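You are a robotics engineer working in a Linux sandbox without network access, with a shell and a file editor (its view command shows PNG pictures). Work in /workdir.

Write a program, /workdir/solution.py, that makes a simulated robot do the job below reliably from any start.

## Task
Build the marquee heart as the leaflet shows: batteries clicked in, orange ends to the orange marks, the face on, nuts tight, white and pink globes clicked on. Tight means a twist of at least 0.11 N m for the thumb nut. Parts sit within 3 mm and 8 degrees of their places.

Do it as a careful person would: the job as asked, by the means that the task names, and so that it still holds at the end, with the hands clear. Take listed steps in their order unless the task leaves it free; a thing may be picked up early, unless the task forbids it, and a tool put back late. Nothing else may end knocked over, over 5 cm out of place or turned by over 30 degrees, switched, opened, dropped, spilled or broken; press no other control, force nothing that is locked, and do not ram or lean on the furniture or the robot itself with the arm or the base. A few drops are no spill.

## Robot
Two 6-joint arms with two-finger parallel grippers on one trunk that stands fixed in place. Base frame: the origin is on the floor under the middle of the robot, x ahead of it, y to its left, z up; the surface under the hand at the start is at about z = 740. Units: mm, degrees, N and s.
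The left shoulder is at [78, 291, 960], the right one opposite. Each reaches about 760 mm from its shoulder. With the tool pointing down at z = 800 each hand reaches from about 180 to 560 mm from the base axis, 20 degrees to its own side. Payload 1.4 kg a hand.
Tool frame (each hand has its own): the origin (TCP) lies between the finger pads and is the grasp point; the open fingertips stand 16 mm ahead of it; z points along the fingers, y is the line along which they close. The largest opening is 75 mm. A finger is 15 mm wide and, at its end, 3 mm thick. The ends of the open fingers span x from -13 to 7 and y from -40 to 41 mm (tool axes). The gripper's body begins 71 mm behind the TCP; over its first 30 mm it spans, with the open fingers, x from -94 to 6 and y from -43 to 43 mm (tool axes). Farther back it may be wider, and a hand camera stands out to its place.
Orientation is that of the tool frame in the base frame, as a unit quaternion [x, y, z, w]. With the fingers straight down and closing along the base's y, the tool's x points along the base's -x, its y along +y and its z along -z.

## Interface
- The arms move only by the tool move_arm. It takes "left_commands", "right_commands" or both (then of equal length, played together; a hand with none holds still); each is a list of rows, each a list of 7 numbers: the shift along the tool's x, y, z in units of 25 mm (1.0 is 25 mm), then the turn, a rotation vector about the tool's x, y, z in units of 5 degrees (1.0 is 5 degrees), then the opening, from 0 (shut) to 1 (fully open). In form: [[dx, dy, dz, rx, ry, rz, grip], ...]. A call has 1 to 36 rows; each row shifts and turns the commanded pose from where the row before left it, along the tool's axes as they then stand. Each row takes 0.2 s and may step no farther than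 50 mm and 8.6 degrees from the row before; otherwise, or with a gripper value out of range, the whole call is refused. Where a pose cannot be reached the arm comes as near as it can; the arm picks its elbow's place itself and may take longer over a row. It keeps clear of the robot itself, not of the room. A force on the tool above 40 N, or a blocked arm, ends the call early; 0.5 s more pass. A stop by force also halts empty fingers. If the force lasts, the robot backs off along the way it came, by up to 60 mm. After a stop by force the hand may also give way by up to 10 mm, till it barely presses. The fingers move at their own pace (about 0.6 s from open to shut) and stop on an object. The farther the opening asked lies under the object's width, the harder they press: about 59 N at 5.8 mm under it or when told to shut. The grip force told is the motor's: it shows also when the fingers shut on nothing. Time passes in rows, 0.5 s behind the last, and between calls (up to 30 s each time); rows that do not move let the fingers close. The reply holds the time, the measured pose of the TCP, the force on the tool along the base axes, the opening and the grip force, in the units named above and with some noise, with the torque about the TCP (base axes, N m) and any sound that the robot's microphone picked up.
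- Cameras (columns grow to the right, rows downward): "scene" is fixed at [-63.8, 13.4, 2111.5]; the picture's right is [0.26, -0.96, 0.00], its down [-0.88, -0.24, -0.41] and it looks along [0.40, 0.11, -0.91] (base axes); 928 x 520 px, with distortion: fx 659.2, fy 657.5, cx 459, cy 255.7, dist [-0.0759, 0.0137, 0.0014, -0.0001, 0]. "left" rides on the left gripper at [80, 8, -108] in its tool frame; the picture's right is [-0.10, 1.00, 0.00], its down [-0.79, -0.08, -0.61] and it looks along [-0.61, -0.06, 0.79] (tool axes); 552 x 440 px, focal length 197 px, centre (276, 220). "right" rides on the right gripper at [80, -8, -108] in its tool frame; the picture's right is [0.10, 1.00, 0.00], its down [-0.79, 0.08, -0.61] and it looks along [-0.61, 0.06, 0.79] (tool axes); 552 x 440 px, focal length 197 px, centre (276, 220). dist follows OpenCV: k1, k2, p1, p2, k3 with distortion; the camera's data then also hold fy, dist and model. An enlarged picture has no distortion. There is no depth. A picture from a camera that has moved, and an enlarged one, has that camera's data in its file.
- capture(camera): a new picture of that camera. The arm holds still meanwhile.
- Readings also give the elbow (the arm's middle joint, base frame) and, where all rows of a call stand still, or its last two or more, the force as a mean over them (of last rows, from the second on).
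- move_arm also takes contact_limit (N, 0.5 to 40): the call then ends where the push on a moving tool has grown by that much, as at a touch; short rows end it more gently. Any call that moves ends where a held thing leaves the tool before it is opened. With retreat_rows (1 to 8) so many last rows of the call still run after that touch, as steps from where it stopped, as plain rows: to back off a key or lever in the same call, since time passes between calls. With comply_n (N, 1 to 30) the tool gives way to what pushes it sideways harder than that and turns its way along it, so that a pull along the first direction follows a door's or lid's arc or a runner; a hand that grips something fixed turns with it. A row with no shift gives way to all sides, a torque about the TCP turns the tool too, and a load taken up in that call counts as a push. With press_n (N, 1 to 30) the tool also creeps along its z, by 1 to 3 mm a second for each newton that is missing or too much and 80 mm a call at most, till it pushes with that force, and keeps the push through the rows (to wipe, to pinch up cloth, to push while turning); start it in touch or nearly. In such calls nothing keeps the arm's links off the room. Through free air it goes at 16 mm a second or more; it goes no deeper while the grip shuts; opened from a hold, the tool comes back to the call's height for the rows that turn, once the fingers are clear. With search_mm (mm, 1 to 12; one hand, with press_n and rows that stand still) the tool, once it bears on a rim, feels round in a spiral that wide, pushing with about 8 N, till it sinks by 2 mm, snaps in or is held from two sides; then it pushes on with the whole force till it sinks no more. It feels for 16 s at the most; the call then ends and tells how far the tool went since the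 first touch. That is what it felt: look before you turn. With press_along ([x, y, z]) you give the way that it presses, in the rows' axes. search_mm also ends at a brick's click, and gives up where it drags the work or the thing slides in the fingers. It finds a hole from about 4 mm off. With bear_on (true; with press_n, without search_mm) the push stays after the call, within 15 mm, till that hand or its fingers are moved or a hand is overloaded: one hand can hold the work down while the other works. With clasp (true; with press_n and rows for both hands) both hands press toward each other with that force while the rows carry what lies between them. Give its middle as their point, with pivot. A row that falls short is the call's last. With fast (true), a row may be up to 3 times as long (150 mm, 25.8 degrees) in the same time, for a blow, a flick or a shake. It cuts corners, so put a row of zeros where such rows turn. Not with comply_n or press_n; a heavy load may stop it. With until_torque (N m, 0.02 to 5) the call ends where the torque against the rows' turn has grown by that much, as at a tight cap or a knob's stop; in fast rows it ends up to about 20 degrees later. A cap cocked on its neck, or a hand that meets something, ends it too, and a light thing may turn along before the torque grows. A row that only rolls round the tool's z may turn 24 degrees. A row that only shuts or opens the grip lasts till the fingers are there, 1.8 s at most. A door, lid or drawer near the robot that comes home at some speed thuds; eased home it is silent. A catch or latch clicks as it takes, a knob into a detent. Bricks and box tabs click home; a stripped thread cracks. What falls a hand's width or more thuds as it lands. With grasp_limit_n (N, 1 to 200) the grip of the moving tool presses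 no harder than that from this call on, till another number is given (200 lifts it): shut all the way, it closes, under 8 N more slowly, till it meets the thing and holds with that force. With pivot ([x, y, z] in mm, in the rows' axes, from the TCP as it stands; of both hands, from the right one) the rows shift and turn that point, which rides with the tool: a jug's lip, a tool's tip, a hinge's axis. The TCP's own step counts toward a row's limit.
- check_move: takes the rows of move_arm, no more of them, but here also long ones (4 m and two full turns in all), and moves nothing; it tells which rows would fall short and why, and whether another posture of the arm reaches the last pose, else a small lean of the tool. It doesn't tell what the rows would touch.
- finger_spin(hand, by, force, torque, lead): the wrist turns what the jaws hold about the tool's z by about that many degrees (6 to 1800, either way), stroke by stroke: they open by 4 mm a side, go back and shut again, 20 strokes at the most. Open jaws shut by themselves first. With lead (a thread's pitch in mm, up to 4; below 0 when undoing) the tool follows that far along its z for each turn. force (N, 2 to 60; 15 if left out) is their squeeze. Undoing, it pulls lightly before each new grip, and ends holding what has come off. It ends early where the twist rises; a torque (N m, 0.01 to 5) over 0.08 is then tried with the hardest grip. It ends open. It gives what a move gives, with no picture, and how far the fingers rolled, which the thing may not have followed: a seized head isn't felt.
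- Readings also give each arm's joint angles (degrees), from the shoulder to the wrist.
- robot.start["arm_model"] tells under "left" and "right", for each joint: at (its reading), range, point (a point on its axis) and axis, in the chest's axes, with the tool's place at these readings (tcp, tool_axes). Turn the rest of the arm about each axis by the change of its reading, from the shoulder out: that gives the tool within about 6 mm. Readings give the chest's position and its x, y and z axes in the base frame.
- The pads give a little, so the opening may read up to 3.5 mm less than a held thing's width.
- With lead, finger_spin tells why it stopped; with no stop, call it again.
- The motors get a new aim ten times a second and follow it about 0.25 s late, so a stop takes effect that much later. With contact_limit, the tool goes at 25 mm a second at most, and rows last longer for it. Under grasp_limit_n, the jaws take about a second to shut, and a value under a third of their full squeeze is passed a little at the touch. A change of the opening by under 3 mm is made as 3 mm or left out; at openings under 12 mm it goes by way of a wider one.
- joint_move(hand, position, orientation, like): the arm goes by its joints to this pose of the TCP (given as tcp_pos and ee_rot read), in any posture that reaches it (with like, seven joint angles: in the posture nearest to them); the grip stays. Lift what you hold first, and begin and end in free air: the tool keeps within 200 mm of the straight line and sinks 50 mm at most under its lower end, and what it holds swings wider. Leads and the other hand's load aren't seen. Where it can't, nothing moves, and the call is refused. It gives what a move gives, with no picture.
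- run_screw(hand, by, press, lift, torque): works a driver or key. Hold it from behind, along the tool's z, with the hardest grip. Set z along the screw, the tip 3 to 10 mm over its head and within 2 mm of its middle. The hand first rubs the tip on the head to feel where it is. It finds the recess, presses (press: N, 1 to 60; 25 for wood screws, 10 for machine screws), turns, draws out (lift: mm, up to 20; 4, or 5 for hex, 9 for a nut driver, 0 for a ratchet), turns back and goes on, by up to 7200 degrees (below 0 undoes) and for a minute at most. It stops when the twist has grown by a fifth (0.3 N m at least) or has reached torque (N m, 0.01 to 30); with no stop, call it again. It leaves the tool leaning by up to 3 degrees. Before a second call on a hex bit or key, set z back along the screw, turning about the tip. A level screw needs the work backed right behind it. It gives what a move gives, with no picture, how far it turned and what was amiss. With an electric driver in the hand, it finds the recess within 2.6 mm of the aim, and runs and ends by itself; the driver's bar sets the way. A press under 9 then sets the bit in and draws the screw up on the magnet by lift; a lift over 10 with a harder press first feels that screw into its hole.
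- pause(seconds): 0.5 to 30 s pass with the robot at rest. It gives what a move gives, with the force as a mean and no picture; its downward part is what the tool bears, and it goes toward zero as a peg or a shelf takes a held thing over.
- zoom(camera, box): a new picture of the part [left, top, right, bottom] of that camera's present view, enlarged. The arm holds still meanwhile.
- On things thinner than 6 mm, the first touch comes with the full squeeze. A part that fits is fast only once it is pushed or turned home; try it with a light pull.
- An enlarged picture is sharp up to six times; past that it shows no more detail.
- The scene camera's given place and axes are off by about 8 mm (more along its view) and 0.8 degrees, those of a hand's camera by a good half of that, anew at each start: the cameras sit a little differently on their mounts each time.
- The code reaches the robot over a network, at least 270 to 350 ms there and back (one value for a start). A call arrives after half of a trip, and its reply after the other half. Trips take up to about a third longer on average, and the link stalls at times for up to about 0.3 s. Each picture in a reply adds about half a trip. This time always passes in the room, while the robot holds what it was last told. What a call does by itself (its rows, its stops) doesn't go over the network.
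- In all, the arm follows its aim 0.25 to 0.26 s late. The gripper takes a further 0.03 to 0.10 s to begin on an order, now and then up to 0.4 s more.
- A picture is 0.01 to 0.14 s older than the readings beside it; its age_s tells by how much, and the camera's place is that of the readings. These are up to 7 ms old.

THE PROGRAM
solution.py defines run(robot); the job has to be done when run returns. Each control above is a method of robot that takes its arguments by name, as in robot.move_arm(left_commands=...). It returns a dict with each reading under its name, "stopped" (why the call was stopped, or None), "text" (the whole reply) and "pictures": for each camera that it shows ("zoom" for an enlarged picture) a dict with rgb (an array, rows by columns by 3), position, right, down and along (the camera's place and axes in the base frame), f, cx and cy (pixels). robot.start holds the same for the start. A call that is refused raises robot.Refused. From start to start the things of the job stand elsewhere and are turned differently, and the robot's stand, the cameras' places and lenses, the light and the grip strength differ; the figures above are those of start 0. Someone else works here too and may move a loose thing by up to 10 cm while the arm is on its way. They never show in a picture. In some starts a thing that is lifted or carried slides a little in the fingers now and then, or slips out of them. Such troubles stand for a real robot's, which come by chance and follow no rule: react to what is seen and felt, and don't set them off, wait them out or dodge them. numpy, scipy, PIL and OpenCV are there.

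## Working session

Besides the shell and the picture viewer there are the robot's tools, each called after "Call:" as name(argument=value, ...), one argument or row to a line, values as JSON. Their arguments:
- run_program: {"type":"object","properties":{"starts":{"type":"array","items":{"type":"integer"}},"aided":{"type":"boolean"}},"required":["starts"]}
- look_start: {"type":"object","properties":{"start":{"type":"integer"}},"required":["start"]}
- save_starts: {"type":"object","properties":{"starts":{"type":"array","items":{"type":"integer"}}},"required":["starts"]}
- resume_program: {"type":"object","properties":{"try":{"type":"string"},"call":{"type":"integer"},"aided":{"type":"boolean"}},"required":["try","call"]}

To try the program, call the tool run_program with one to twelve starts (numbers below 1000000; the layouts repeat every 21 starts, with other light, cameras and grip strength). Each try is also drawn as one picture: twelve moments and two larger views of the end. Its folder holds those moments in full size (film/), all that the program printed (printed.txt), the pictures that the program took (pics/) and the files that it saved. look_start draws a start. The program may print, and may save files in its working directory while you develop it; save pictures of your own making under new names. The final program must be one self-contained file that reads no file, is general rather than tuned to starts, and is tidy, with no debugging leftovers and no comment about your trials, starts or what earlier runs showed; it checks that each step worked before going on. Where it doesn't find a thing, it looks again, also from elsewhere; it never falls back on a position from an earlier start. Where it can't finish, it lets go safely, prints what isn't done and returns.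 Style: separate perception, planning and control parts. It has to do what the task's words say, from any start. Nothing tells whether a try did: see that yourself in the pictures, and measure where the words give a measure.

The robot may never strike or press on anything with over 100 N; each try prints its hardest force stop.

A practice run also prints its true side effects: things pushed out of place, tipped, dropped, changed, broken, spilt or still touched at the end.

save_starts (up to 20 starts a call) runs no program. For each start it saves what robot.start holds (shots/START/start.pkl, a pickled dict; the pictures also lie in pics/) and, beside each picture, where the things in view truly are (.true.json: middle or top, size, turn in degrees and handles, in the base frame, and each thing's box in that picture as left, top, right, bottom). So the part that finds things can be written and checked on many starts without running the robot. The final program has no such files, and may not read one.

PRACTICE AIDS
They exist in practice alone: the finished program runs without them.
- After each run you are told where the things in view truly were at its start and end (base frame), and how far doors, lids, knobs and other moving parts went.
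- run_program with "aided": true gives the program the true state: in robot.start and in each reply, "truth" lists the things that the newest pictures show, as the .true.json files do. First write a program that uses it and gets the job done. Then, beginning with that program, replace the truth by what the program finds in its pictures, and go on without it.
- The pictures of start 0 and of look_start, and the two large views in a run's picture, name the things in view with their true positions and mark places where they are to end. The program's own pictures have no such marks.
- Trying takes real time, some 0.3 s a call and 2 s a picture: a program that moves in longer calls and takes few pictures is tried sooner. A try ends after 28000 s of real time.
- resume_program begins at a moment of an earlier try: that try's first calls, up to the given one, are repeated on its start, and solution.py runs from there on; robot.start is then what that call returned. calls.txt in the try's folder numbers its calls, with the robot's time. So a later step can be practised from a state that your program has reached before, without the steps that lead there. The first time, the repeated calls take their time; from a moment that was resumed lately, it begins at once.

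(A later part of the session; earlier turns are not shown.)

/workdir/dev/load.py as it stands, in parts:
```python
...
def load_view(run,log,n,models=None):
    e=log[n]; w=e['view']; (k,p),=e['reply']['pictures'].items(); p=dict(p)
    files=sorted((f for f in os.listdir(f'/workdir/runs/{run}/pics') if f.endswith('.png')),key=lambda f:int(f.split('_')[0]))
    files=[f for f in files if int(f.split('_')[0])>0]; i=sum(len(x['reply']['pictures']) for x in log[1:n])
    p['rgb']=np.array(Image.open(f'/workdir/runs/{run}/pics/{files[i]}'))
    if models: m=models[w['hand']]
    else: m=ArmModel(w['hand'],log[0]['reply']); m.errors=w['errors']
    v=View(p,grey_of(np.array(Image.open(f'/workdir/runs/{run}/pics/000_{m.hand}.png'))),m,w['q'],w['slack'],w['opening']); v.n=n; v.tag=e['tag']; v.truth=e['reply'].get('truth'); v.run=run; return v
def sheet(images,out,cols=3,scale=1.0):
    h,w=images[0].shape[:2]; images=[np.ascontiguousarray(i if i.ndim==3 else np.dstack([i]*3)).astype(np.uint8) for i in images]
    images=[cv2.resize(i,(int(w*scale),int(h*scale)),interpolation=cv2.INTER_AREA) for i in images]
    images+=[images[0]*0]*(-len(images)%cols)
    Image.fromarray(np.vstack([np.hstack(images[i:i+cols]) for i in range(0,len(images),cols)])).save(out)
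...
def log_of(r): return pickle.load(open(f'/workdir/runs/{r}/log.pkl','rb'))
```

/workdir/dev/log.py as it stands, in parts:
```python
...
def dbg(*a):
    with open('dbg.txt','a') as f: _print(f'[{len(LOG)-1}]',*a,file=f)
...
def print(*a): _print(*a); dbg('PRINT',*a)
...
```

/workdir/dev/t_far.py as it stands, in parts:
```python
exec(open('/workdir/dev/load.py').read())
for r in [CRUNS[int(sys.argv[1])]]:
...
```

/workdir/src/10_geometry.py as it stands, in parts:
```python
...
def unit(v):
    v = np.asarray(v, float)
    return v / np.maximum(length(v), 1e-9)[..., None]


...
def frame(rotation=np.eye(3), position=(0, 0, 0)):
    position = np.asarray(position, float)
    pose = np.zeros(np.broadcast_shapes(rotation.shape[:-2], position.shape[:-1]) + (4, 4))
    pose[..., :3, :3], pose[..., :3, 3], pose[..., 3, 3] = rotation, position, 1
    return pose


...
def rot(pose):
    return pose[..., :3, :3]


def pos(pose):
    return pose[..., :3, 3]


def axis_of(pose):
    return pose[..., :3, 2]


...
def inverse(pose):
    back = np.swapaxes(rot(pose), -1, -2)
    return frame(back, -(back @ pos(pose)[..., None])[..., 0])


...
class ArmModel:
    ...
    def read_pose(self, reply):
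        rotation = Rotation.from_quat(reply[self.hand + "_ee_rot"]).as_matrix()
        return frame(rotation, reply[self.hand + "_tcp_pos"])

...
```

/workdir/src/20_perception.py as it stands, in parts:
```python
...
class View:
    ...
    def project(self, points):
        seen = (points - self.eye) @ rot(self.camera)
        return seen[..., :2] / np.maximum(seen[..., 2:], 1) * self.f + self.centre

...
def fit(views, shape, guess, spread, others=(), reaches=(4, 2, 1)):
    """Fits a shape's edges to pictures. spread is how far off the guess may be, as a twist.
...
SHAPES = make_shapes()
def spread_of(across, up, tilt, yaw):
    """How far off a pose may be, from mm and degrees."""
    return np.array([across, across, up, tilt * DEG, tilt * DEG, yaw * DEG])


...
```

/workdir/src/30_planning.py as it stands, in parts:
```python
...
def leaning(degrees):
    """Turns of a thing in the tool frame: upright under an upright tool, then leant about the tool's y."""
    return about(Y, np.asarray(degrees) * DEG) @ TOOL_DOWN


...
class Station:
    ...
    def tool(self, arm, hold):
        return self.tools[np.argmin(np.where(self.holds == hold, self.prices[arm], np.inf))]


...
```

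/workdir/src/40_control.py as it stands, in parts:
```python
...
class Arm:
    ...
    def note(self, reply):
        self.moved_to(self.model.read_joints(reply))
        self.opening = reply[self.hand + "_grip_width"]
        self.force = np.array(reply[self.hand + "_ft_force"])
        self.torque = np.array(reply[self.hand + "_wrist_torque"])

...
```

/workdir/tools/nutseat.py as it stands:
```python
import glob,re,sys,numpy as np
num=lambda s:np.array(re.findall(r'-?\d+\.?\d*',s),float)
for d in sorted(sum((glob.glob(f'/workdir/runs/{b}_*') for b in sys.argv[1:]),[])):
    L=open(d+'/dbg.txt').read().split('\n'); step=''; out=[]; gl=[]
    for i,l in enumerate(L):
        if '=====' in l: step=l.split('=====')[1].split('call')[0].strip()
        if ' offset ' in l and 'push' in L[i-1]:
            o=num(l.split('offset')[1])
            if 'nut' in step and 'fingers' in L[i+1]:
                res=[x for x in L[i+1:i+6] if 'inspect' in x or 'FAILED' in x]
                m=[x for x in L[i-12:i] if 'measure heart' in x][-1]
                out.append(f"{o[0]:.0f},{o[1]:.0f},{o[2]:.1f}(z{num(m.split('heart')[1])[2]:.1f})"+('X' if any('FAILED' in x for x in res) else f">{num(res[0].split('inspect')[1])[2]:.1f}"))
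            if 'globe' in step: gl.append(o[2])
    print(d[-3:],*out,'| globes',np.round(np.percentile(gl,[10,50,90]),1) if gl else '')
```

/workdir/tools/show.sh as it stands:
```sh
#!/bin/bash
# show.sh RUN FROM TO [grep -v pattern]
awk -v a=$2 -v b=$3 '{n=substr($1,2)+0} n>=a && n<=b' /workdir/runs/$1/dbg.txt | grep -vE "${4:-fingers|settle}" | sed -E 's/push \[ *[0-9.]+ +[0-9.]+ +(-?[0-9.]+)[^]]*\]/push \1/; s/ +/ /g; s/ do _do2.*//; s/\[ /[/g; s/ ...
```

View /tmp/m1.png

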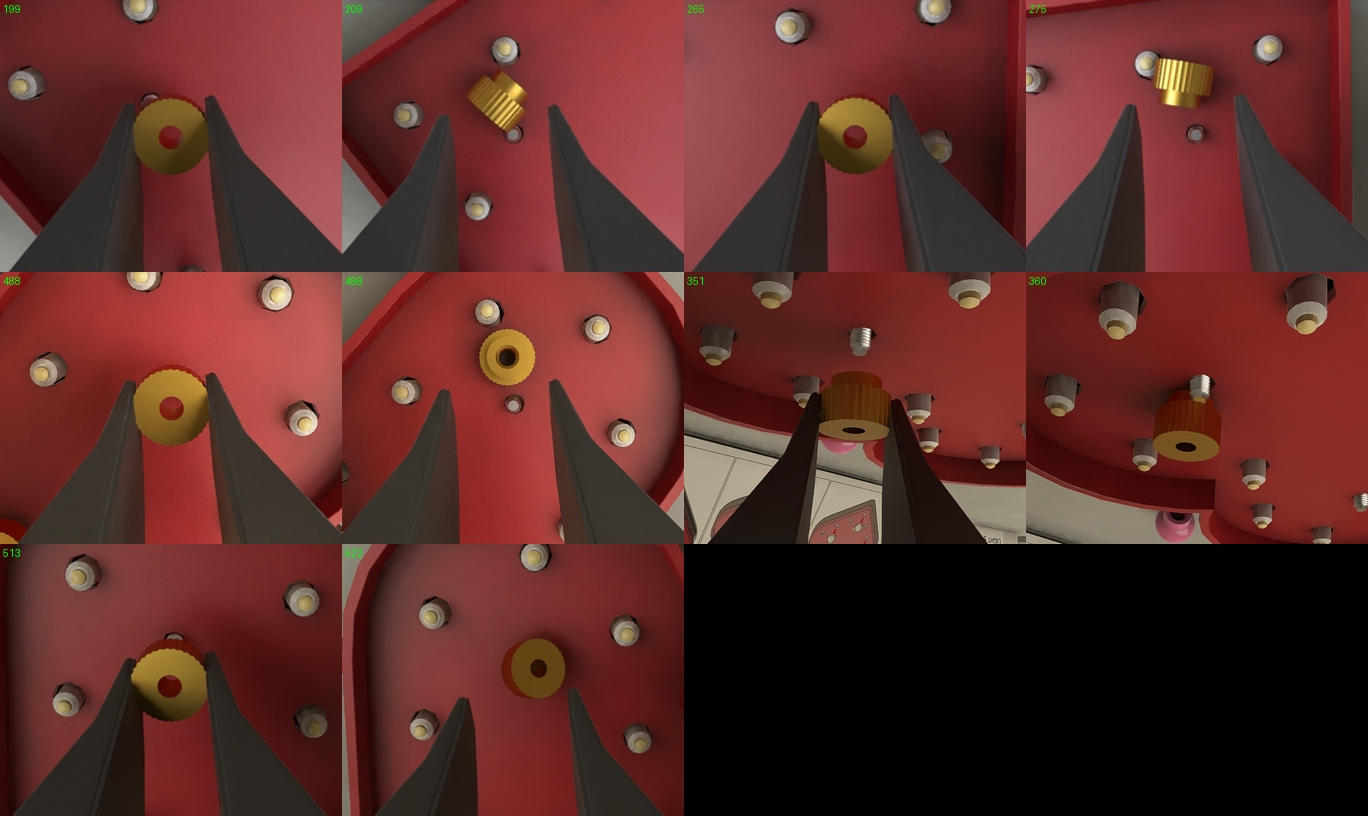

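```bash
cd /workdir && W=140 tools/show.sh 024_start422 1205 1420 "settle|PRINT|fingers|push -[58] |push 0|measure heart" | head -50; python tools/nutseat.py 021 023 | cut -d'|' -f1; cat > /tmp/t8.py <<'E'
exec(open('/workdir/dev/load.py').read())
for d in sorted(_g.glob('/workdir/runs/024_*')):
    L=log_of(d.split('/')[-1]); T=open(d+'/dbg.txt').read().split('\n')
    for i,l in enumerate(T):
        if 'fingers 27.96' in l:
            n=int(l[1:l.index(']')]); m=L[n-1]['move']; h=m['hand']; p=lambda k:np.array(L[k]['reply'][h+'_tcp_pos']); R=rot(m['goal'])
            res=[x for x in T[i:i+4] if 'inspect' in x or 'FAILED' in x][0]
            lv=np.array([unit(R[:,0]*[1,1,0]),R[:,1],Z])
            print(d[-3:],n,'lean%4.0f'%np.degrees(np.arcsin(R[2,0])),'miss',(lv@m['miss'][:3]).round(1),'F',(lv@L[n-1]['reply'][h+'_ft_force']).round(),'w',L[n-1]['reply'][h+'_grip_width'],'spring',(lv@(p(n)-p(n-1))).round(1),'up',(lv@L[n+1]['move']['miss'][:3]).round(1),' '.join(res.split()[1:6]))
E
python /tmp/t8.py | sed -E 's/ +/ /g'
```

```text
[1209] push -12 off [-2.3 1.4 -1.5] F [-2.4 1.7 11.6] M [.07 -.07 .07] w 19.8
[1210] push 0 off [-1.6 0.9 -0.4] F [-2.9 1.7 0.2] M [-.03 -.02 .03] w 19.8
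[1212] FAILED it doesn't get tight < tighten screw_nut_on persist
[1216] inspect [-0.2 0.7 -4.8 -0.2 -0.8 -0.7] 
[1218] push 0 off [-0.2 4.4 4.5] F [-2.2 1.4 0.9] M [.09 .01 -.01] w 33.8
[1233] push -8 off [-0.2 2.5 -3.2] F [-1.9 1.3 8.] M [-.02 -.11 .04] w 19.6
[1234] push -8 off [0. 2. -3.9] F [3. -1.2 7.8] M [-.07 -.04 .06] w 19.6
[1235] push -8 off [0.4 1.5 -3.6] F [3.4 -2.1 9.7] M [-.03 -0.1 .03] w 19.6
[1236] push 0 off [0.5 1.4 -3.4] F [3. -2.2 0.5] M [-.09 -.07 .03] w 19.6
[1242] push -8 off [-0.3 1.8 -4.1] F [-1.6 0.7 8.] M [.08 -.04 .04] w 19.6
[1243] push -8 off [0.1 1.8 -3.9] F [3. -1.6 9.5] M [.05 -.18 .05] w 19.6
[1244] push -8 off [-0.3 1.6 -3.9] F [1.7 -1.4 8.1] M [.03 -.07 .02] w 19.6
[1245] push 0 off [-0.1 1.5 -3.2] F [1.5 -0.2 0.1] M [-.04 -.02 .01] w 19.6
[1251] push -8 off [-1.6 2.9 -4.] F [-1.1 0.9 7.5] M [0.1 -.02 .04] w 19.8
[1252] push -8 off [-0.3 3.1 -4.3] F [-0.1 -0.9 8.7] M [.07 -.22 .07] w 19.8
[1253] push -8 off [0.4 2.9 -4.1] F [2.3 -1.4 9.2] M [-.05 -.16 .01] w 19.8
[1254] push 0 off [0.9 2.4 -3.5] F [1.7 -1.1 0.1] M [-.02 -.02 .01] w 19.8
[1260] push -8 off [-1.2 2.7 -3.8] F [-1. 0.2 7.1] M [.01 -.13 .05] w 19.6
[1261] push -8 off [-0.6 2. -4.2] F [1.9 -1.7 8.4] M [.01 -.15 .06] w 19.6
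[1262] push -8 off [-0.1 2.1 -3.9] F [2.2 0. 8.5] M [-.05 -.14 .09] w 19.6
[1263] push 0 off [0. 1.7 -3.4] F [2.7 -0.3 -0.6] M [-.01 -.05 .04] w 19.6
[1269] push -12 off [-3. 3.1 -3.3] F [-2.7 0.1 11.5] M [0. -.19 0.1] w 19.6
[1270] push 0 off [-2.4 2. -2.7] F [0.1 0.1 0.9] M [-.04 .04 .04] w 19.6
[1276] push -12 off [-0.5 2.7 -2.1] F [-2.3 -0.3 11.6] M [.09 -.18 .08] w 19.8
[1277] push 0 off [-0.2 1.9 -0.9] F [-1.5 0.7 -0.2] M [-.09 .02 .05] w 19.8
[1283] push -8 off [-2.2 3.1 -3.7] F [-2.3 2.3 7.] M [.02 -.16 .04] w 20.0
[1284] push -8 off [-0.5 3.9 -3.9] F [-0.5 0. 6.5] M [.01 -.15 .03] w 19.8
[1285] push -8 off [0.2 3.2 -3.9] F [1.6 -1.1 8.2] M [-.02 -.17 .02] w 19.8
[1286] push 0 off [0.4 3.1 -3.4] F [2.7 -2.1 -0.1] M [.06 -.01 -.01] w 19.8
[1292] push -8 off [-0.7 2.4 -2.9] F [-0.9 -0.3 6.4] M [.05 -.11 .01] w 19.6
[1293] push -8 off [-0. 1.6 -3.5] F [2.1 -1.7 7.6] M [-.13 -.19 .06] w 19.6
[1294] push -8 off [-0.3 1.5 -3.6] F [2.7 -1.5 7.9] M [-.08 -.06 .08] w 19.6
[1295] push 0 off [-0.2 1.4 -3.1] F [0.1 0.3 -0.1] M [-.04 -.06 .02] w 19.6
[1301] push -8 off [-2.5 3.4 -3.3] F [-2. 0.1 6.8] M [-.11 -.11 .08] w 19.8
[1302] push -8 off [-1.5 4.4 -3.9] F [-0.4 0. 7.1] M [.03 -.08 .05] w 19.8
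[1303] push -8 off [-0.2 3.6 -4.] F [2.5 -0.6 7.6] M [-.02 -.14 .04] w 19.8
[1304] push 0 off [0.4 3.3 -3.] F [3.5 -1.2 0.4] M [-.04 -.02 .05] w 19.8
[1310] push -8 off [0.5 1.9 -2.6] F [-3.3 1.7 6.5] M [0. -.18 .08] w 19.6
[1311] push -8 off [0.4 0.8 -4.] F [2.8 -1.8 7.6] M [-.04 -.07 0.1] w 19.6
[1312] push 0 off [0.5 0.7 -3.4] F [3.3 -1.9 -0.5] M [-.02 0. .01] w 19.6
[1318] push -12 off [-1. 2.9 -2.7] F [-0.7 0.5 11.] M [.03 -.04 .11] w 19.3
[1319] push 0 off [-0.2 2. -2.] F [0.5 0.4 -0.4] M [-.04 .02 0.] w 19.3
[1325] push -12 off [-3.3 3.7 -3.3] F [-1.4 1.4 12.] M [-.06 -0.1 .09] w 19.6
[1326] push 0 off [-2.5 2.5 -2.4] F [-1.3 0.1 0.1] M [-.06 .06 .08] w 19.6
[1332] push -12 off [-0.7 2.5 -2.1] F [-1.4 0. 11.] M [.08 -.09 .08] w 19.8
[1333] push 0 off [-0.1 1.7 0.3] F [-0.8 1.2 -0.2] M [-.04 .01 .05] w 19.8
[1339] push -8 off [-2.2 3.7 -2.5] F [-1.2 0.6 6.5] M [.04 -.17 .04] w 19.6
[1340] push -8 off [-1.2 3.7 -3.] F [1.8 -0.5 7.7] M [-.05 -.19 .06] w 19.6
[1341] push -8 off [-0.5 3. -3.3] F [1.3 -0.1 7.3] M [-.13 -.09 .07] w 19.8
[1342] push 0 off [-0.4 2.8 -2.6] F [2.3 -1.2 -0.5] M [-.02 0. .01] w 19.8
210 -2,-1,4.5(z-1.4)>3.3 -0,1,5.3(z-0.8)>4.8 
211 -1,0,3.2(z-0.4)>4.0 0,1,5.1(z-0.6)>4.0 -0,-0,3.5(z-0.5)>3.4 
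212 -0,1,5.3(z-0.8)>4.5 0,1,3.5(z-0.3)>0.3 -1,1,6.9(z-0.4)>5.3 
213 -1,0,5.1(z-0.7)>4.4 -0,-0,2.7(z-0.4)>4.8 -1,-1,5.2(z-0.3)>5.4 
215 -0,-1,4.3(z-1.2)>4.1 1,-1,2.8(z-0.9)>3.3 0,-1,2.0(z-0.2)>4.6 
216 
217 -0,-1,3.9(z-0.5)>4.6 0,2,4.7(z-0.3)>4.7 
219 -0,-0,2.6(z-0.5)>3.5 0,-1,3.5(z-1.0)>4.4 1,0,3.6(z0.0)>4.2 
221 -1,0,4.5(z-0.4)>4.3 -0,-1,4.6(z-0.4)>3.6 
223 0,1,4.7(z-0.5)>3.9 -1,0,4.0(z-1.0)>4.4 1,-0,4.0(z-0.6)>4.2 
224 -0,0,5.5(z-0.3)>4.7 -1,-1,3.3(z-0.0)>3.9 -0,-1,5.4(z-0.4)>5.5 
227 -0,-0,6.3(z0.1)>5.6 -1,-1,4.1(z1.2)>5.3 -0,2,4.5(z-0.6)X -0,-2,3.6(z-0.2)>4.8 
315 1,-0,4.4(z-1.4)X -0,-0,4.4(z-1.4)>3.1 0,0,4.7(z-2.0)X 
318 -0,-0,4.1(z0.2)>4.2 -1,-1,4.5(z-0.1)>5.6 -0,1,3.2(z-0.1)>4.2 
319 -0,-1,3.1(z-0.1)>4.0 -1,-0,4.6(z-0.3)>4.6 -1,-1,4.8(z-0.6)>4.7 
321 0,0,3.4(z0.0)>4.3 0,-1,4.4(z-0.6)>4.1 -1,-1,5.5(z-0.4)>5.1 
322 1,-0,2.3(z-0.6)>3.7 0,0,4.0(z-1.0)>4.5 -2,1,5.1(z-0.6)>5.2 
326 2,2,5.0(z-0.1)>3.8 -0,0,4.2(z-0.3)>3.8 -2,1,6.0(z-0.3)>5.7 
330 -2,-0,5.7(z0.0)>5.1 -0,-0,5.1(z-0.2)>4.5 -0,-1,5.4(z-0.5)>5.4 
331 0,0,2.5(z0.7)>1.5 -1,-1,2.9(z0.1)>3.8 0,-0,2.6(z-0.8)>2.9 
332 2,-0,3.1(z-0.2)>2.9 -1,0,4.0(z0.0)>3.7 -1,-1,5.4(z-0.5)>5.6 
333 0,0,3.5(z0.0)>4.1 -0,-0,4.5(z-0.5)>3.7 -0,1,3.8(z-0.2)>4.1 
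334 -1,1,5.3(z0.1)>4.3 0,-0,5.4(z-0.8)>4.7 -1,0,4.4(z-0.4)>3.9 
335 -0,0,2.3(z0.4)>3.1 -0,0,3.5(z-0.4)>3.8 -1,-2,5.5(z-0.5)>5.4 
420 206 lean 30 miss [ 1. -0.9 0.8] F [ 1. -0. -2.] w 19.8 spring [ 0.2 0.2 -0.3] up [ 0.1 -0.4 -2.2] FAILED it isn't on its
420 272 lean 30 miss [2.4 0.2 0.1] F [-0. 0. -0.] w 19.7 spring [-0.4 0.2 -0.1] up [-0.7 -1.6 -6.2] FAILED it isn't on its
420 344 lean 31 miss [1.3 0.6 1.2] F [ 1. -4. -2.] w 19.8 spring [0.3 0.2 0. ] up [-0.2 1. -2.5] inspect [-0.1 -0.2 3.6 -0.3
420 592 lean 9 miss [0.5 1.6 0.2] F [ 2. -4. -2.] w 19.6 spring [-0.3 0.2 0.1] up [-0.5 2.7 -2.4] inspect [ 0.3 -0. 4.4
420 765 lean 9 miss [0.6 0.5 0.8] F [ 0. -3. -2.] w 19.6 spring [-0.1 -0.4 1.7] up [-0.3 1.5 -3.3] inspect [ 0.2 -0. 4.9
421 174 lean 8 miss [-0.5 -0.7 0.9] F [-0. -5. -2.] w 19.6 spring [-0.3 1. 0. ] up [ 1.3 -0. 0.9] inspect [-0.4 0.2 4.2 -0.
421 324 lean -23 miss [ 0.7 -0.5 4. ] F [ 4. -0. -1.] w 19.6 spring [-2.7 -0.3 3.2] up [-2.9 -1.3 4. ] inspect [-0.1 -0.1 5.5 -0.5
421 480 lean -1 miss [-0.5 0.8 1.8] F [-0. -2. -0.] w 19.6 spring [ 0.1 -2.1 0.3] up [ 0. 0.8 -0.3] inspect [ 0. 0.4 4.8
422 170 lean -0 miss [-0.7 -0.3 1.5] F [ 0. -1. -2.] w 19.8 spring [ 0.2 -0.3 0. ] up [-0.2 0.4 -0.8] inspect [ 0.5 -0.1 4.
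422 339 lean 15 miss [-0.3 -0.1 0.3] F [-0. -2. -2.] w 19.6 spring [0.1 0. 0.1] up [-0.2 0.6 0.5] inspect [ 1.8 0. 1.5
422 495 lean 30 miss [ 0.3 -2.8 -0.7] F [ 1. -3. -3.] w 19.6 spring [-0.1 0.5 2.1] up [-0. -1.2 -0.5] FAILED it isn't on its
422 516 lean 1 miss [ 0.1 -1.4 0.1] F [ 0. -2. -2.] w 19.6 spring [-0.6 1.6 0.3] up [ 0.1 0.1 -0.4] inspect [ 0.3 0.4 -4.9
423 212 lean 7 miss [-0.8 -0.4 1.7] F [-0. -2. -3.] w 19.6 spring [-0.1 0. 0. ] up [0. 0.4 2.1] inspect [-0.4 0.1 4.3 0.6
423 357 lean -37 miss [-4.4 -0.6 2.8] F [-8. 0. -3.] w 19.6 spring [ 0.6 0. -0.9] up [ 1.7 0.2 -2.9] inspect [-0.4 3.7 4.7 -3.3
423 380 lean 8 miss [1.2 0.6 1. ] F [ 0. 1. -3.] w 19.6 spring [-0.5 0.4 0.9] up [-0.3 -1.3 -0.3] inspect [ 0.2 -0.4 4.7
423 519 lean 15 miss [0.8 2.6 2. ] F [-1. 1. -2.] w 19.8 spring [0.3 0.8 0.9] up [-0.1 -0.7 0. ] FAILED it isn't on its
423 556 lean -2 miss [ 0.4 -0.6 2. ] F [ 0. 1. -4.] w 19.6 spring [-0. -0.2 0.2] up [ 0.1 -0.5 1.2] inspect [-0.2 0.1 4.9 0.2
425 167 lean 7 miss [-0.4 0.2 0.7] F [-1. 2. -1.] w 19.6 spring [-0. 0.2 0.3] up [-1.2 0.7 -0.3] inspect [0.4 0.3 3.6 0.5
425 361 lean 7 miss [ 0.4 -0.4 1.7] F [-1. -4. -1.] w 20.1 spring [-0.2 0.2 0.3] up [-1.7 1.2 -0.1] inspect [ 0.5 -0.2 4.2
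425 546 lean 14 miss [-0.3 0.5 1.4] F [-1. -1. -3.] w 19.7 spring [0.1 0.1 0. ] up [-0.8 -0.1 -1.1] inspect [ 0.4 0.2 4.
428 198 lean 2 miss [ 0.3 -0.3 2.9] F [-0. 2. -2.] w 19.6 spring [ 0.4 -1.7 2.5] up [ 0.4 -1. 0.1] inspect [-0.4 -0.3 4.3 0.1
428 343 lean 7 miss [-0.4 0.2 1.6] F [ 1. -2. -2.] w 20.1 spring [ 0.2 -0.1 0.3] up [-0.2 -0. -1.1] inspect [-0.2 -0.5 4. 0.2
428 478 lean 15 miss [-0.1 0.2 1.9] F [ 0. -3. -1.] w 19.9 spring [0.3 0.3 0. ] up [-0.1 0.1 -3.8] inspect [ 1.8 1. 1.5
429 205 lean -1 miss [-0.4 -0.2 2.2] F [-2. -6. -1.] w 19.8 spring [0.4 1.5 3.2] up [-2. -1.1 -1.3] inspect [0.7 0. 4.1 0.3
429 348 lean 6 miss [ 0.5 -0.2 1.4] F [-0. 1. -3.] w 19.8 spring [-0.3 0.9 0.2] up [ 0.6 1.6 -0.8] inspect [-0. -0.5 4.2 -0.3
429 485 lean 30 miss [1.4 0.6 2.7] F [-1. 4. -2.] w 19.5 spring [-0.1 0.2 -0.1] up [ 0.5 1.3 -4.1] inspect [ 0. -0.1 3.8
432 167 lean -23 miss [1.4 0.3 2.7] F [ 1. -1. -2.] w 19.8 spring [-2. 0.2 0.6] up [-0.7 1.9 1.7] inspect [-0.1 -0.3 5.6 -0.6
432 321 lean 8 miss [0.9 0.4 2.1] F [ 2. 8. -2.] w 19.7 spring [-0.9 0.2 -0.7] up [ 0.4 0.3 -2.1] inspect [ 0.4 -0.4 4.1
432 473 lean 8 miss [ 1.2 -0.6 2.5] F [ 0. -0. -2.] w 19.9 spring [ 0.2 -0.3 0.2] up [ 0.1 -0.4 -3.1] inspect [-0.4 -0.1 4.4 0.1
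433 175 lean -1 miss [ 0.1 -0.8 1.8] F [ 0. -1. -3.] w 19.5 spring [-0.3 -0.1 0.1] up [ 0.1 -0.7 1. ] inspect [-0.4 0.1 4.4 0.1
433 308 lean 7 miss [1. 0.6 1.3] F [-0. 2. -2.] w 19.5 spring [-0.2 0. 0. ] up [-0.3 -0.5 0.3] inspect [ 0.4 -0.2 4.1
433 467 lean 0 miss [ 0.8 -0.3 1.7] F [ 0. -3. -1.] w 19.5 spring [ 0.2 -3. 0.3] up [ 0. -2. 0.2] inspect [-0.3 0.2 4.6 -0.1
434 172 lean -8 miss [-0.3 -1.3 3.8] F [ 0. -4. -0.] w 19.5 spring [ 0.3 -0.1 0.1] up [-0.3 -0.6 -0.3] inspect [-0.3 0.2 4.7 -0.
434 307 lean 6 miss [-0.6 0.4 1.5] F [-3. 8. -2.] w 20.0 spring [ 0.4 -2.2 2.7] up [ 1.4 1. -2.3] inspect [-0.1 -0.4 4.2 -0.2
434 473 lean 31 miss [0.7 0.1 1.9] F [ 0. -2. -1.] w 19.6 spring [-0.3 -0.3 0.1] up [-0.4 1. -4.1] inspect [-0. -0. 4.2 0.1
438 162 lean -0 miss [-0.1 -0. 1.6] F [ 1. -3. -3.] w 19.8 spring [ 0.6 -0.9 0.1] up [ 0.3 -0.5 0.1] inspect [-0.5 0.3 4.2 0.5
438 299 lean 7 miss [0.1 1. 1.8] F [ 1. -4. -2.] w 20.0 spring [ 0.1 0. -0.2] up [-0.4 0.5 -2.6] inspect [-0.2 -0.3 4.1 -0.5
438 442 lean -30 miss [ 1.3 -0.2 3. ] F [5. 0. 1.] w 19.8 spring [ 0. -0.5 0.2] up [-0.6 -1.1 -1.2] inspect [-0.1 0.1 5.2 0.2
```

```bash
cd /workdir && W=140 tools/show.sh 024_start422 1340 1520 "settle|PRINT|fingers|push -[58] |push 0|measure heart|refresh|plan" | head -14; cat > /tmp/t9.py <<'E'
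exec(open('/workdir/dev/load.py').read())
ims=[]
for r,ns in (('024_start420',(196,199,263)),('024_start422',(486,488))):
    L=log_of(r)
    for n in ns:
        v=load_view(r,L,n); h=frame(leaning(-22.5),(0,0,10.5)); 
        out=[]
        for hh in (h,frame(leaning(-30),(-3,0,12.3))):
            s=fit([v],SHAPES['nut'],v.tool@hh,spread_of(1.5,1.5,2,2),reaches=(2,1.5,1)); g=inverse(v.tool)@s.pose; out.append(f'{pos(g)} {axis_of(g)} {s.share:.2f} {s.count}')
        print(r,n,out)
        c=v.project(pos(v.tool@h)).astype(int); ims.append(cv2.resize(v.rgb[c[1]-90:c[1]+90,c[0]-90:c[0]+90],(400,400),interpolation=cv2.INTER_CUBIC))
L=log_of('024_start422'); n=max(n for n,e in enumerate(L) if 'view' in e); ims.append(cv2.resize(load_view('024_start422',L,n).rgb[:,56:496],(400,400)))
sheet(ims,'/tmp/m.png',3)
E
python /tmp/t9.py; sed -n '/^class Shape/,/^def find_heart/p' src/20_perception.py | head -210
```

```text
[1340] push -8 off [-1.2 3.7 -3.] F [1.8 -0.5 7.7] M [-.05 -.19 .06] w 19.6
[1341] push -8 off [-0.5 3. -3.3] F [1.3 -0.1 7.3] M [-.13 -.09 .07] w 19.8
[1342] push 0 off [-0.4 2.8 -2.6] F [2.3 -1.2 -0.5] M [-.02 0. .01] w 19.8
[1348] push -8 off [-0.6 1.8 -2.1] F [0.1 -1.1 7.4] M [-.03 -.03 .05] w 19.6
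[1349] push -8 off [-0. 1.5 -3.6] F [1.5 0.2 7.4] M [-.02 -.22 .07] w 19.6
[1350] push -8 off [0. 1.2 -3.7] F [2.6 -1.8 7.7] M [-0.1 -.04 .03] w 19.8
[1351] push 0 off [0.1 1. -3.4] F [1.7 -1.6 0.2] M [-.01 -.01 .02] w 19.8
[1357] push -8 off [-1. 2.6 -1.8] F [-2.4 2. 8.6] M [-.06 -0.1 .05] w 19.6
[1358] push -8 off [-0. 2.3 -3.3] F [0.5 -0.9 6.8] M [-.06 -0.2 .01] w 19.6
[1359] push -8 off [-0.3 2.1 -3.8] F [2.4 -1.4 6.9] M [-.06 -.07 .05] w 19.8
[1360] push 0 off [-0.4 2. -2.8] F [1. -0.4 -0.9] M [-.03 .01 .01] w 19.8
[1366] push -12 off [-0.4 2.3 -2.5] F [-0.5 0.1 11.3] M [.08 -.11 .08] w 19.3
[1367] push 0 off [0.3 1.2 -1.5] F [3.9 -1.7 0.2] M [.02 -.01 .09] w 19.3
[1373] push -12 off [-2.4 3. -2.5] F [0.9 -0.2 12.1] M [-.05 -.14 .09] w 19.6
024_start420 196 ['[-2.    0.41 11.43] [ 0.41 -0.03 -0.91] 0.86 129', '[-3.47  0.12 12.71] [ 0.51  0.01 -0.86] 1.00 131']
024_start420 199 ['[-1.89  0.29 11.28] [ 0.41 -0.01 -0.91] 0.85 130', '[-3.33  0.08 12.55] [ 0.51  0.01 -0.86] 1.00 131']
024_start420 263 ['[-2.43  0.39 11.55] [ 0.42 -0.02 -0.91] 0.84 129', '[-3.78  0.15 12.75] [ 0.51  0.01 -0.86] 1.00 132']
024_start422 486 ['[-0.5  -1.23 10.97] [ 0.38  0.01 -0.93] 0.93 132', '[-2.66 -1.28 12.92] [ 0.52  0.01 -0.86] 1.00 133']
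024_start422 488 ['[-1.6  -1.34 11.79] [ 0.47  0.02 -0.88] 0.96 132', '[-2.17 -1.31 12.27] [ 0.51  0.01 -0.86] 1.00 133']
class Shape:
    """What a thing looks like: convex solids and upright walls, each with its colour weights."""
    solids: list  # (corners, weights or None if its outline isn't used)
    walls: list = field(default_factory=list)  # (points, normals, z if seen, z if turned away, weights)
    slabs: list = field(default_factory=list)  # solids that hide nothing
    rings: list = field(default_factory=list)  # circles on the end faces: (radius, z, weights)
    bands: list = field(default_factory=list)  # circles round its side: (radius, z, weights of what lies above)
    any_contrast: bool = False  # whether other changes of colour count as edges, too

    def edges(self, view, pose, others):
        """Points on the outlines in view, with their normals in the picture and their colour weights."""
        solids = [carry(pose, corners) for corners, _ in self.solids]
        parts = []
        for corners, (_, weights) in zip(solids, self.solids):
            if weights is not None:
                parts.append((*silhouette(view, corners), weights, -14))
        eye = carry(inverse(pose), view.eye)
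        for radius, z, weights in self.rings:
            if unit(eye - z * Z)[2] * np.sign(z) > 0.3:
                parts.append((*silhouette(view, carry(pose, lathe((radius, z), count=40))), weights, 14))
        for radius, z, weights in self.bands:
            points = carry(pose, lathe((radius, z), count=60)[circle(60) @ unit(eye[:2]) > 0.5])
            downhill = view.project(points) - view.project(points + axis_of(pose))
            parts.append((points, downhill[:, ::-1] * (-1, 1), weights, 24))
        for points, normals, z_seen, z_away, weights in self.walls:
            points = at_height(points, np.where(np.sum((eye[:2] - points) * normals, 1) > 0, z_seen, z_away))
            ahead = points + at_height(normals[:, ::-1] * (1, -1), 0)
            points, ahead = carry(pose, points), carry(pose, ahead)
            parts.append((points, view.project(ahead) - view.project(points), weights, 14))
        counts = [len(part[0]) for part in parts]
        points, tangents = (np.concatenate([part[i] for part in parts]) for i in (0, 1))
        weights, nearer = (np.repeat([part[i] for part in parts], counts, 0) for i in (2, 3))
        normals = unit(tangents[:, ::-1] * (1, -1))
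        cover = view.cover([*solids, *others])
        clear = lookup(cover, view.project(points) + 3 * normals) > np.maximum(view.depth(points) - nearer, 0)
        return points[clear], normals[clear], weights[clear]


def silhouette(view, corners):
    """Points round a convex solid's outline, with its tangents in the picture."""
    pixels = np.clip(view.project(corners), -2e4, 2e4)
    order = cv2.convexHull(pixels.astype(np.float32), returnPoints=False)[:, 0]
    order = np.r_[order, order[0]]
    sides = np.diff(pixels[order], axis=0)
    gone = np.r_[0, np.cumsum(length(sides))]
    marks = np.linspace(0, gone[-1], int(np.clip(gone[-1] / 4, 6, 100)), endpoint=False)
    points = np.stack([np.interp(marks, gone, corners[order, i]) for i in range(3)], 1)
    return points, sides[np.clip(np.searchsorted(gone, marks) - 1, 0, None)]


def find_edges(view, points, normals, weights, reach, any_contrast):
    """How many pixels out along each normal the picture's edge lies, and its contrast."""
    steps = np.maximum(reach * view.f / view.depth(points), 3.0) / 14
    offsets = steps[:, None] * np.arange(-18, 19)
    colours = view.colours(view.project(points)[:, None] + offsets[..., None] * normals[:, None])
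    gap = int(np.clip(round(1.2 / np.median(steps)), 1, 3))
    change = ndimage.gaussian_filter1d(np.roll(colours, gap, 1) - np.roll(colours, -gap, 1), gap / 3, axis=1)
    fall = np.sum(change * weights[:, None], -1)
    if any_contrast:
        fall = np.maximum(fall, 0.4 * length(change))
    best = 5 + np.argmax((fall * np.exp(-(np.arange(-18, 19) / 18) ** 2))[:, 5:-5], 1)
    before, peak, after = (fall[np.arange(len(best)), best + i] for i in (-1, 0, 1))
    fine = np.clip((after - before) / np.maximum(2 * (2 * peak - before - after), 1e-6), -1, 1)
    return (best - 18 + fine) * steps, peak


@dataclass
class Sighting:
    """A pose fitted to pictures, of which view is the last."""
    view: View
    camera: np.ndarray  # where the camera was taken to be
    pose: np.ndarray
    weight: np.ndarray  # inverse covariance of a twist of the pose, from the pictures alone
    count: int  # edge points that should show
    share: float  # of those, how many do

    @property
    def merit(self):
        return self.count * (self.share - 0.5)


def edge_misses(view, shape, pose, others, reach):
    """For each point of the outline: its offset, the trust in it, pixels per mm, and its slopes."""
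    points, normals, weights = shape.edges(view, pose, others)
    if len(points) < 3:
        return np.zeros((0, 10))
    offsets, contrast = find_edges(view, points, normals, weights, reach, shape.any_contrast)
    scale = view.f / view.depth(points)
    lean = np.sum(normals * (view.project(points) - view.centre), 1) / view.f
    push = np.c_[normals, -lean] @ rot(view.camera).T * scale[:, None]
    trust = np.clip((contrast - 0.015) / 0.04, 0, 1)
    return np.c_[offsets, trust, scale, push, np.cross(points - pos(pose), push), np.ones(len(push))]


def fit(views, shape, guess, spread, others=(), reaches=(4, 2, 1)):
    """Fits a shape's edges to pictures. spread is how far off the guess may be, as a twist.

    Edges are sought within each of the reaches (mm) in turn. A seventh unknown takes up blur.
    """
    prior = np.diag(1 / np.r_[spread, 0.25] ** 2)
    pose = guess
    for reach in reaches:
        misses = np.concatenate([edge_misses(view, shape, pose, others, reach) for view in views])
        if len(misses) < 8:
            return Sighting(views[-1], views[-1].camera, guess, np.zeros((6, 6)), len(misses), 0.0)
        (offsets, trust, scale), slopes, step = misses[:, :3].T, misses[:, 3:], np.zeros(7)
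        for tolerance in np.geomspace(reach, reach / 4, 5):
            tolerance = np.maximum(tolerance * scale, 1.0)
            belief = trust / (1 + ((offsets - slopes @ step) / tolerance) ** 2) ** 2 / tolerance ** 2
            weight = slopes.T @ (belief[:, None] * slopes)
            pull = prior @ np.r_[twist_between(pose, guess), 0]
            step = np.linalg.solve(weight + prior, slopes.T @ (belief * offsets) + pull)
        pose = nudged(pose, step[:6])
    share = np.mean(trust * (np.abs(offsets - slopes @ step) < np.maximum(0.45 * scale, 1.2)))
    weight = weight[:6, :6] - np.outer(weight[:6, 6], weight[6, :6]) / (weight[6, 6] + prior[6, 6])
    return Sighting(views[-1], views[-1].camera, pose, weight, len(misses), share)


def inset(corners, by):
    """A polygon with its sides moved inward."""
    sides = unit(np.roll(corners, -1, 0) - corners)[:, ::-1] * (1, -1)
    before = np.roll(sides, 1, 0)
    return corners - by * (sides + before) / (1 + np.sum(sides * before, 1))[:, None]


def rim_solids(wall, low, high):
    ring = np.stack([OUTLINE, inset(OUTLINE, wall)], 1)
    pieces = np.concatenate([ring, np.roll(ring, -1, 0)], 1)
    return [(prism(piece, low, high), None) for piece in pieces]


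def hole_walls(centres, radius, z_seen, z_away, weights):
    return [(centre + radius * circle(16), -circle(16), z_seen, z_away, weights) for centre in centres]


def make_shapes():
    outer, outward = along_polygon(OUTLINE, 4)
    inner, inward = along_polygon(inset(OUTLINE, BOX_WALL)[::-1], 4)
    cone = ((POST_RADIUS, POST_SHOULDER), (POST_TIP_RADIUS, POST_TOP))
    posts = [(lathe((POST_RADIUS, BOX_FLOOR), *cone, centre=post), WHITE_ON_WOOD) for post in POSTS]
    post_tops = [(lathe(*cone, centre=post), WHITE_ON_RED) for post in POSTS]
    post_tops += rim_solids(FACE_WALL, BOX_HEIGHT, BOX_HEIGHT + FACE_HEIGHT)
    leds = [lathe((LED_RADIUS, POST_TOP), (LED_RADIUS, LED_TOP), centre=post) for post in POSTS]
    studs = [lathe((STUD_RADIUS, DECK), (STUD_RADIUS, STUD_TOP), centre=stud) for stud in STUDS]
    spacers = [lathe((6, BOX_FLOOR), (6, BOX_HEIGHT), centre=stud) for stud in STUDS]
    holders = [block((side * HOLDER_GAP, side * HOLDER_END), (y - 10.5, y + 10.5), (BOX_FLOOR, HOLDER_TOP))
               for _, y in HOLDERS for side in (-1, 1)]
    beds = [block((-HOLDER_END, HOLDER_END), (y - 10.5, y + 10.5), (BOX_FLOOR, HOLDER_FLOOR)) for _, y in HOLDERS]
    halves = [OUTLINE[side * OUTLINE[:, 0] >= 0] for side in (-1, 1)]
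    ball = lathe(*(BALL * circle(40)[np.arange(-10, 11)]), count=40)
    neck = lathe((NECK_RADIUS, -NECK_END), (NECK_RADIUS, -9))
    return {
        "box": Shape(rim_solids(BOX_WALL, 0, BOX_HEIGHT) + posts
                     + [(solid, None) for solid in leds + studs + spacers + holders],
                     [(outer, outward, BOX_HEIGHT, BOX_HEIGHT, WARMTH + 0.15 * LIGHT),
                      (inner, inward, BOX_HEIGHT, BOX_HEIGHT, 0.5 * WARMTH + 0.5 * LIGHT)],
                     beds + [prism(half, 0, BOX_FLOOR) for half in halves]),
        "face": Shape(rim_solids(FACE_WALL, 0, FACE_HEIGHT),
                      [(outer, outward, 0, FACE_HEIGHT, REDNESS)]
                      + hole_walls(POSTS, POST_HOLE, 0, FACE_PLATE, REDNESS)
                      + hole_walls(STUDS, STUD_HOLE, 0, FACE_PLATE, REDNESS),
                      [prism(half, 0, FACE_PLATE) for half in halves]),
        "heart": Shape(post_tops, [(outer, outward, BOX_HEIGHT, BOX_HEIGHT + FACE_HEIGHT, REDNESS)]),
        "post tops": Shape(post_tops),
        "white globe": Shape([(ball, LIGHT), (neck, LIGHT)], any_contrast=True),
        "pink globe": Shape([(ball, PINKNESS), (neck, PINKNESS)], any_contrast=True),
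        "nut": Shape([(lathe((NUT_RADIUS, -NUT_HALF), (NUT_RADIUS, NUT_HALF), count=40), BRASS),
                      (lathe((HUB_RADIUS, -HUB_END), (HUB_RADIUS, -NUT_HALF)), BRASS)],
                     rings=[(NUT_RADIUS, NUT_HALF, BRASS), (NUT_BORE, NUT_HALF, -BRASS),
                            (HUB_RADIUS, -HUB_END, BRASS), (NUT_BORE, -HUB_END, -BRASS)], any_contrast=True),
        "battery": Shape([(lathe((CELL_RADIUS, -CELL_HALF), (CELL_RADIUS, CELL_BAND)), -WARMTH),
                          (lathe((CELL_RADIUS, CELL_BAND), (CELL_RADIUS, CELL_HALF)), REDNESS)],
                         bands=[(CELL_RADIUS, CELL_BAND, WARMTH)], any_contrast=True),
    }


SHAPES = make_shapes()


def spread_of(across, up, tilt, yaw):
    """How far off a pose may be, from mm and degrees."""
    return np.array([across, across, up, tilt * DEG, tilt * DEG, yaw * DEG])


def from_above(view, points):
    """The picture's colours at a grid of points, and which of the points are in view."""
    return view.colours(view.project(points)), view.shows(points)


def find_heart(view, kind, centre, radius):
```

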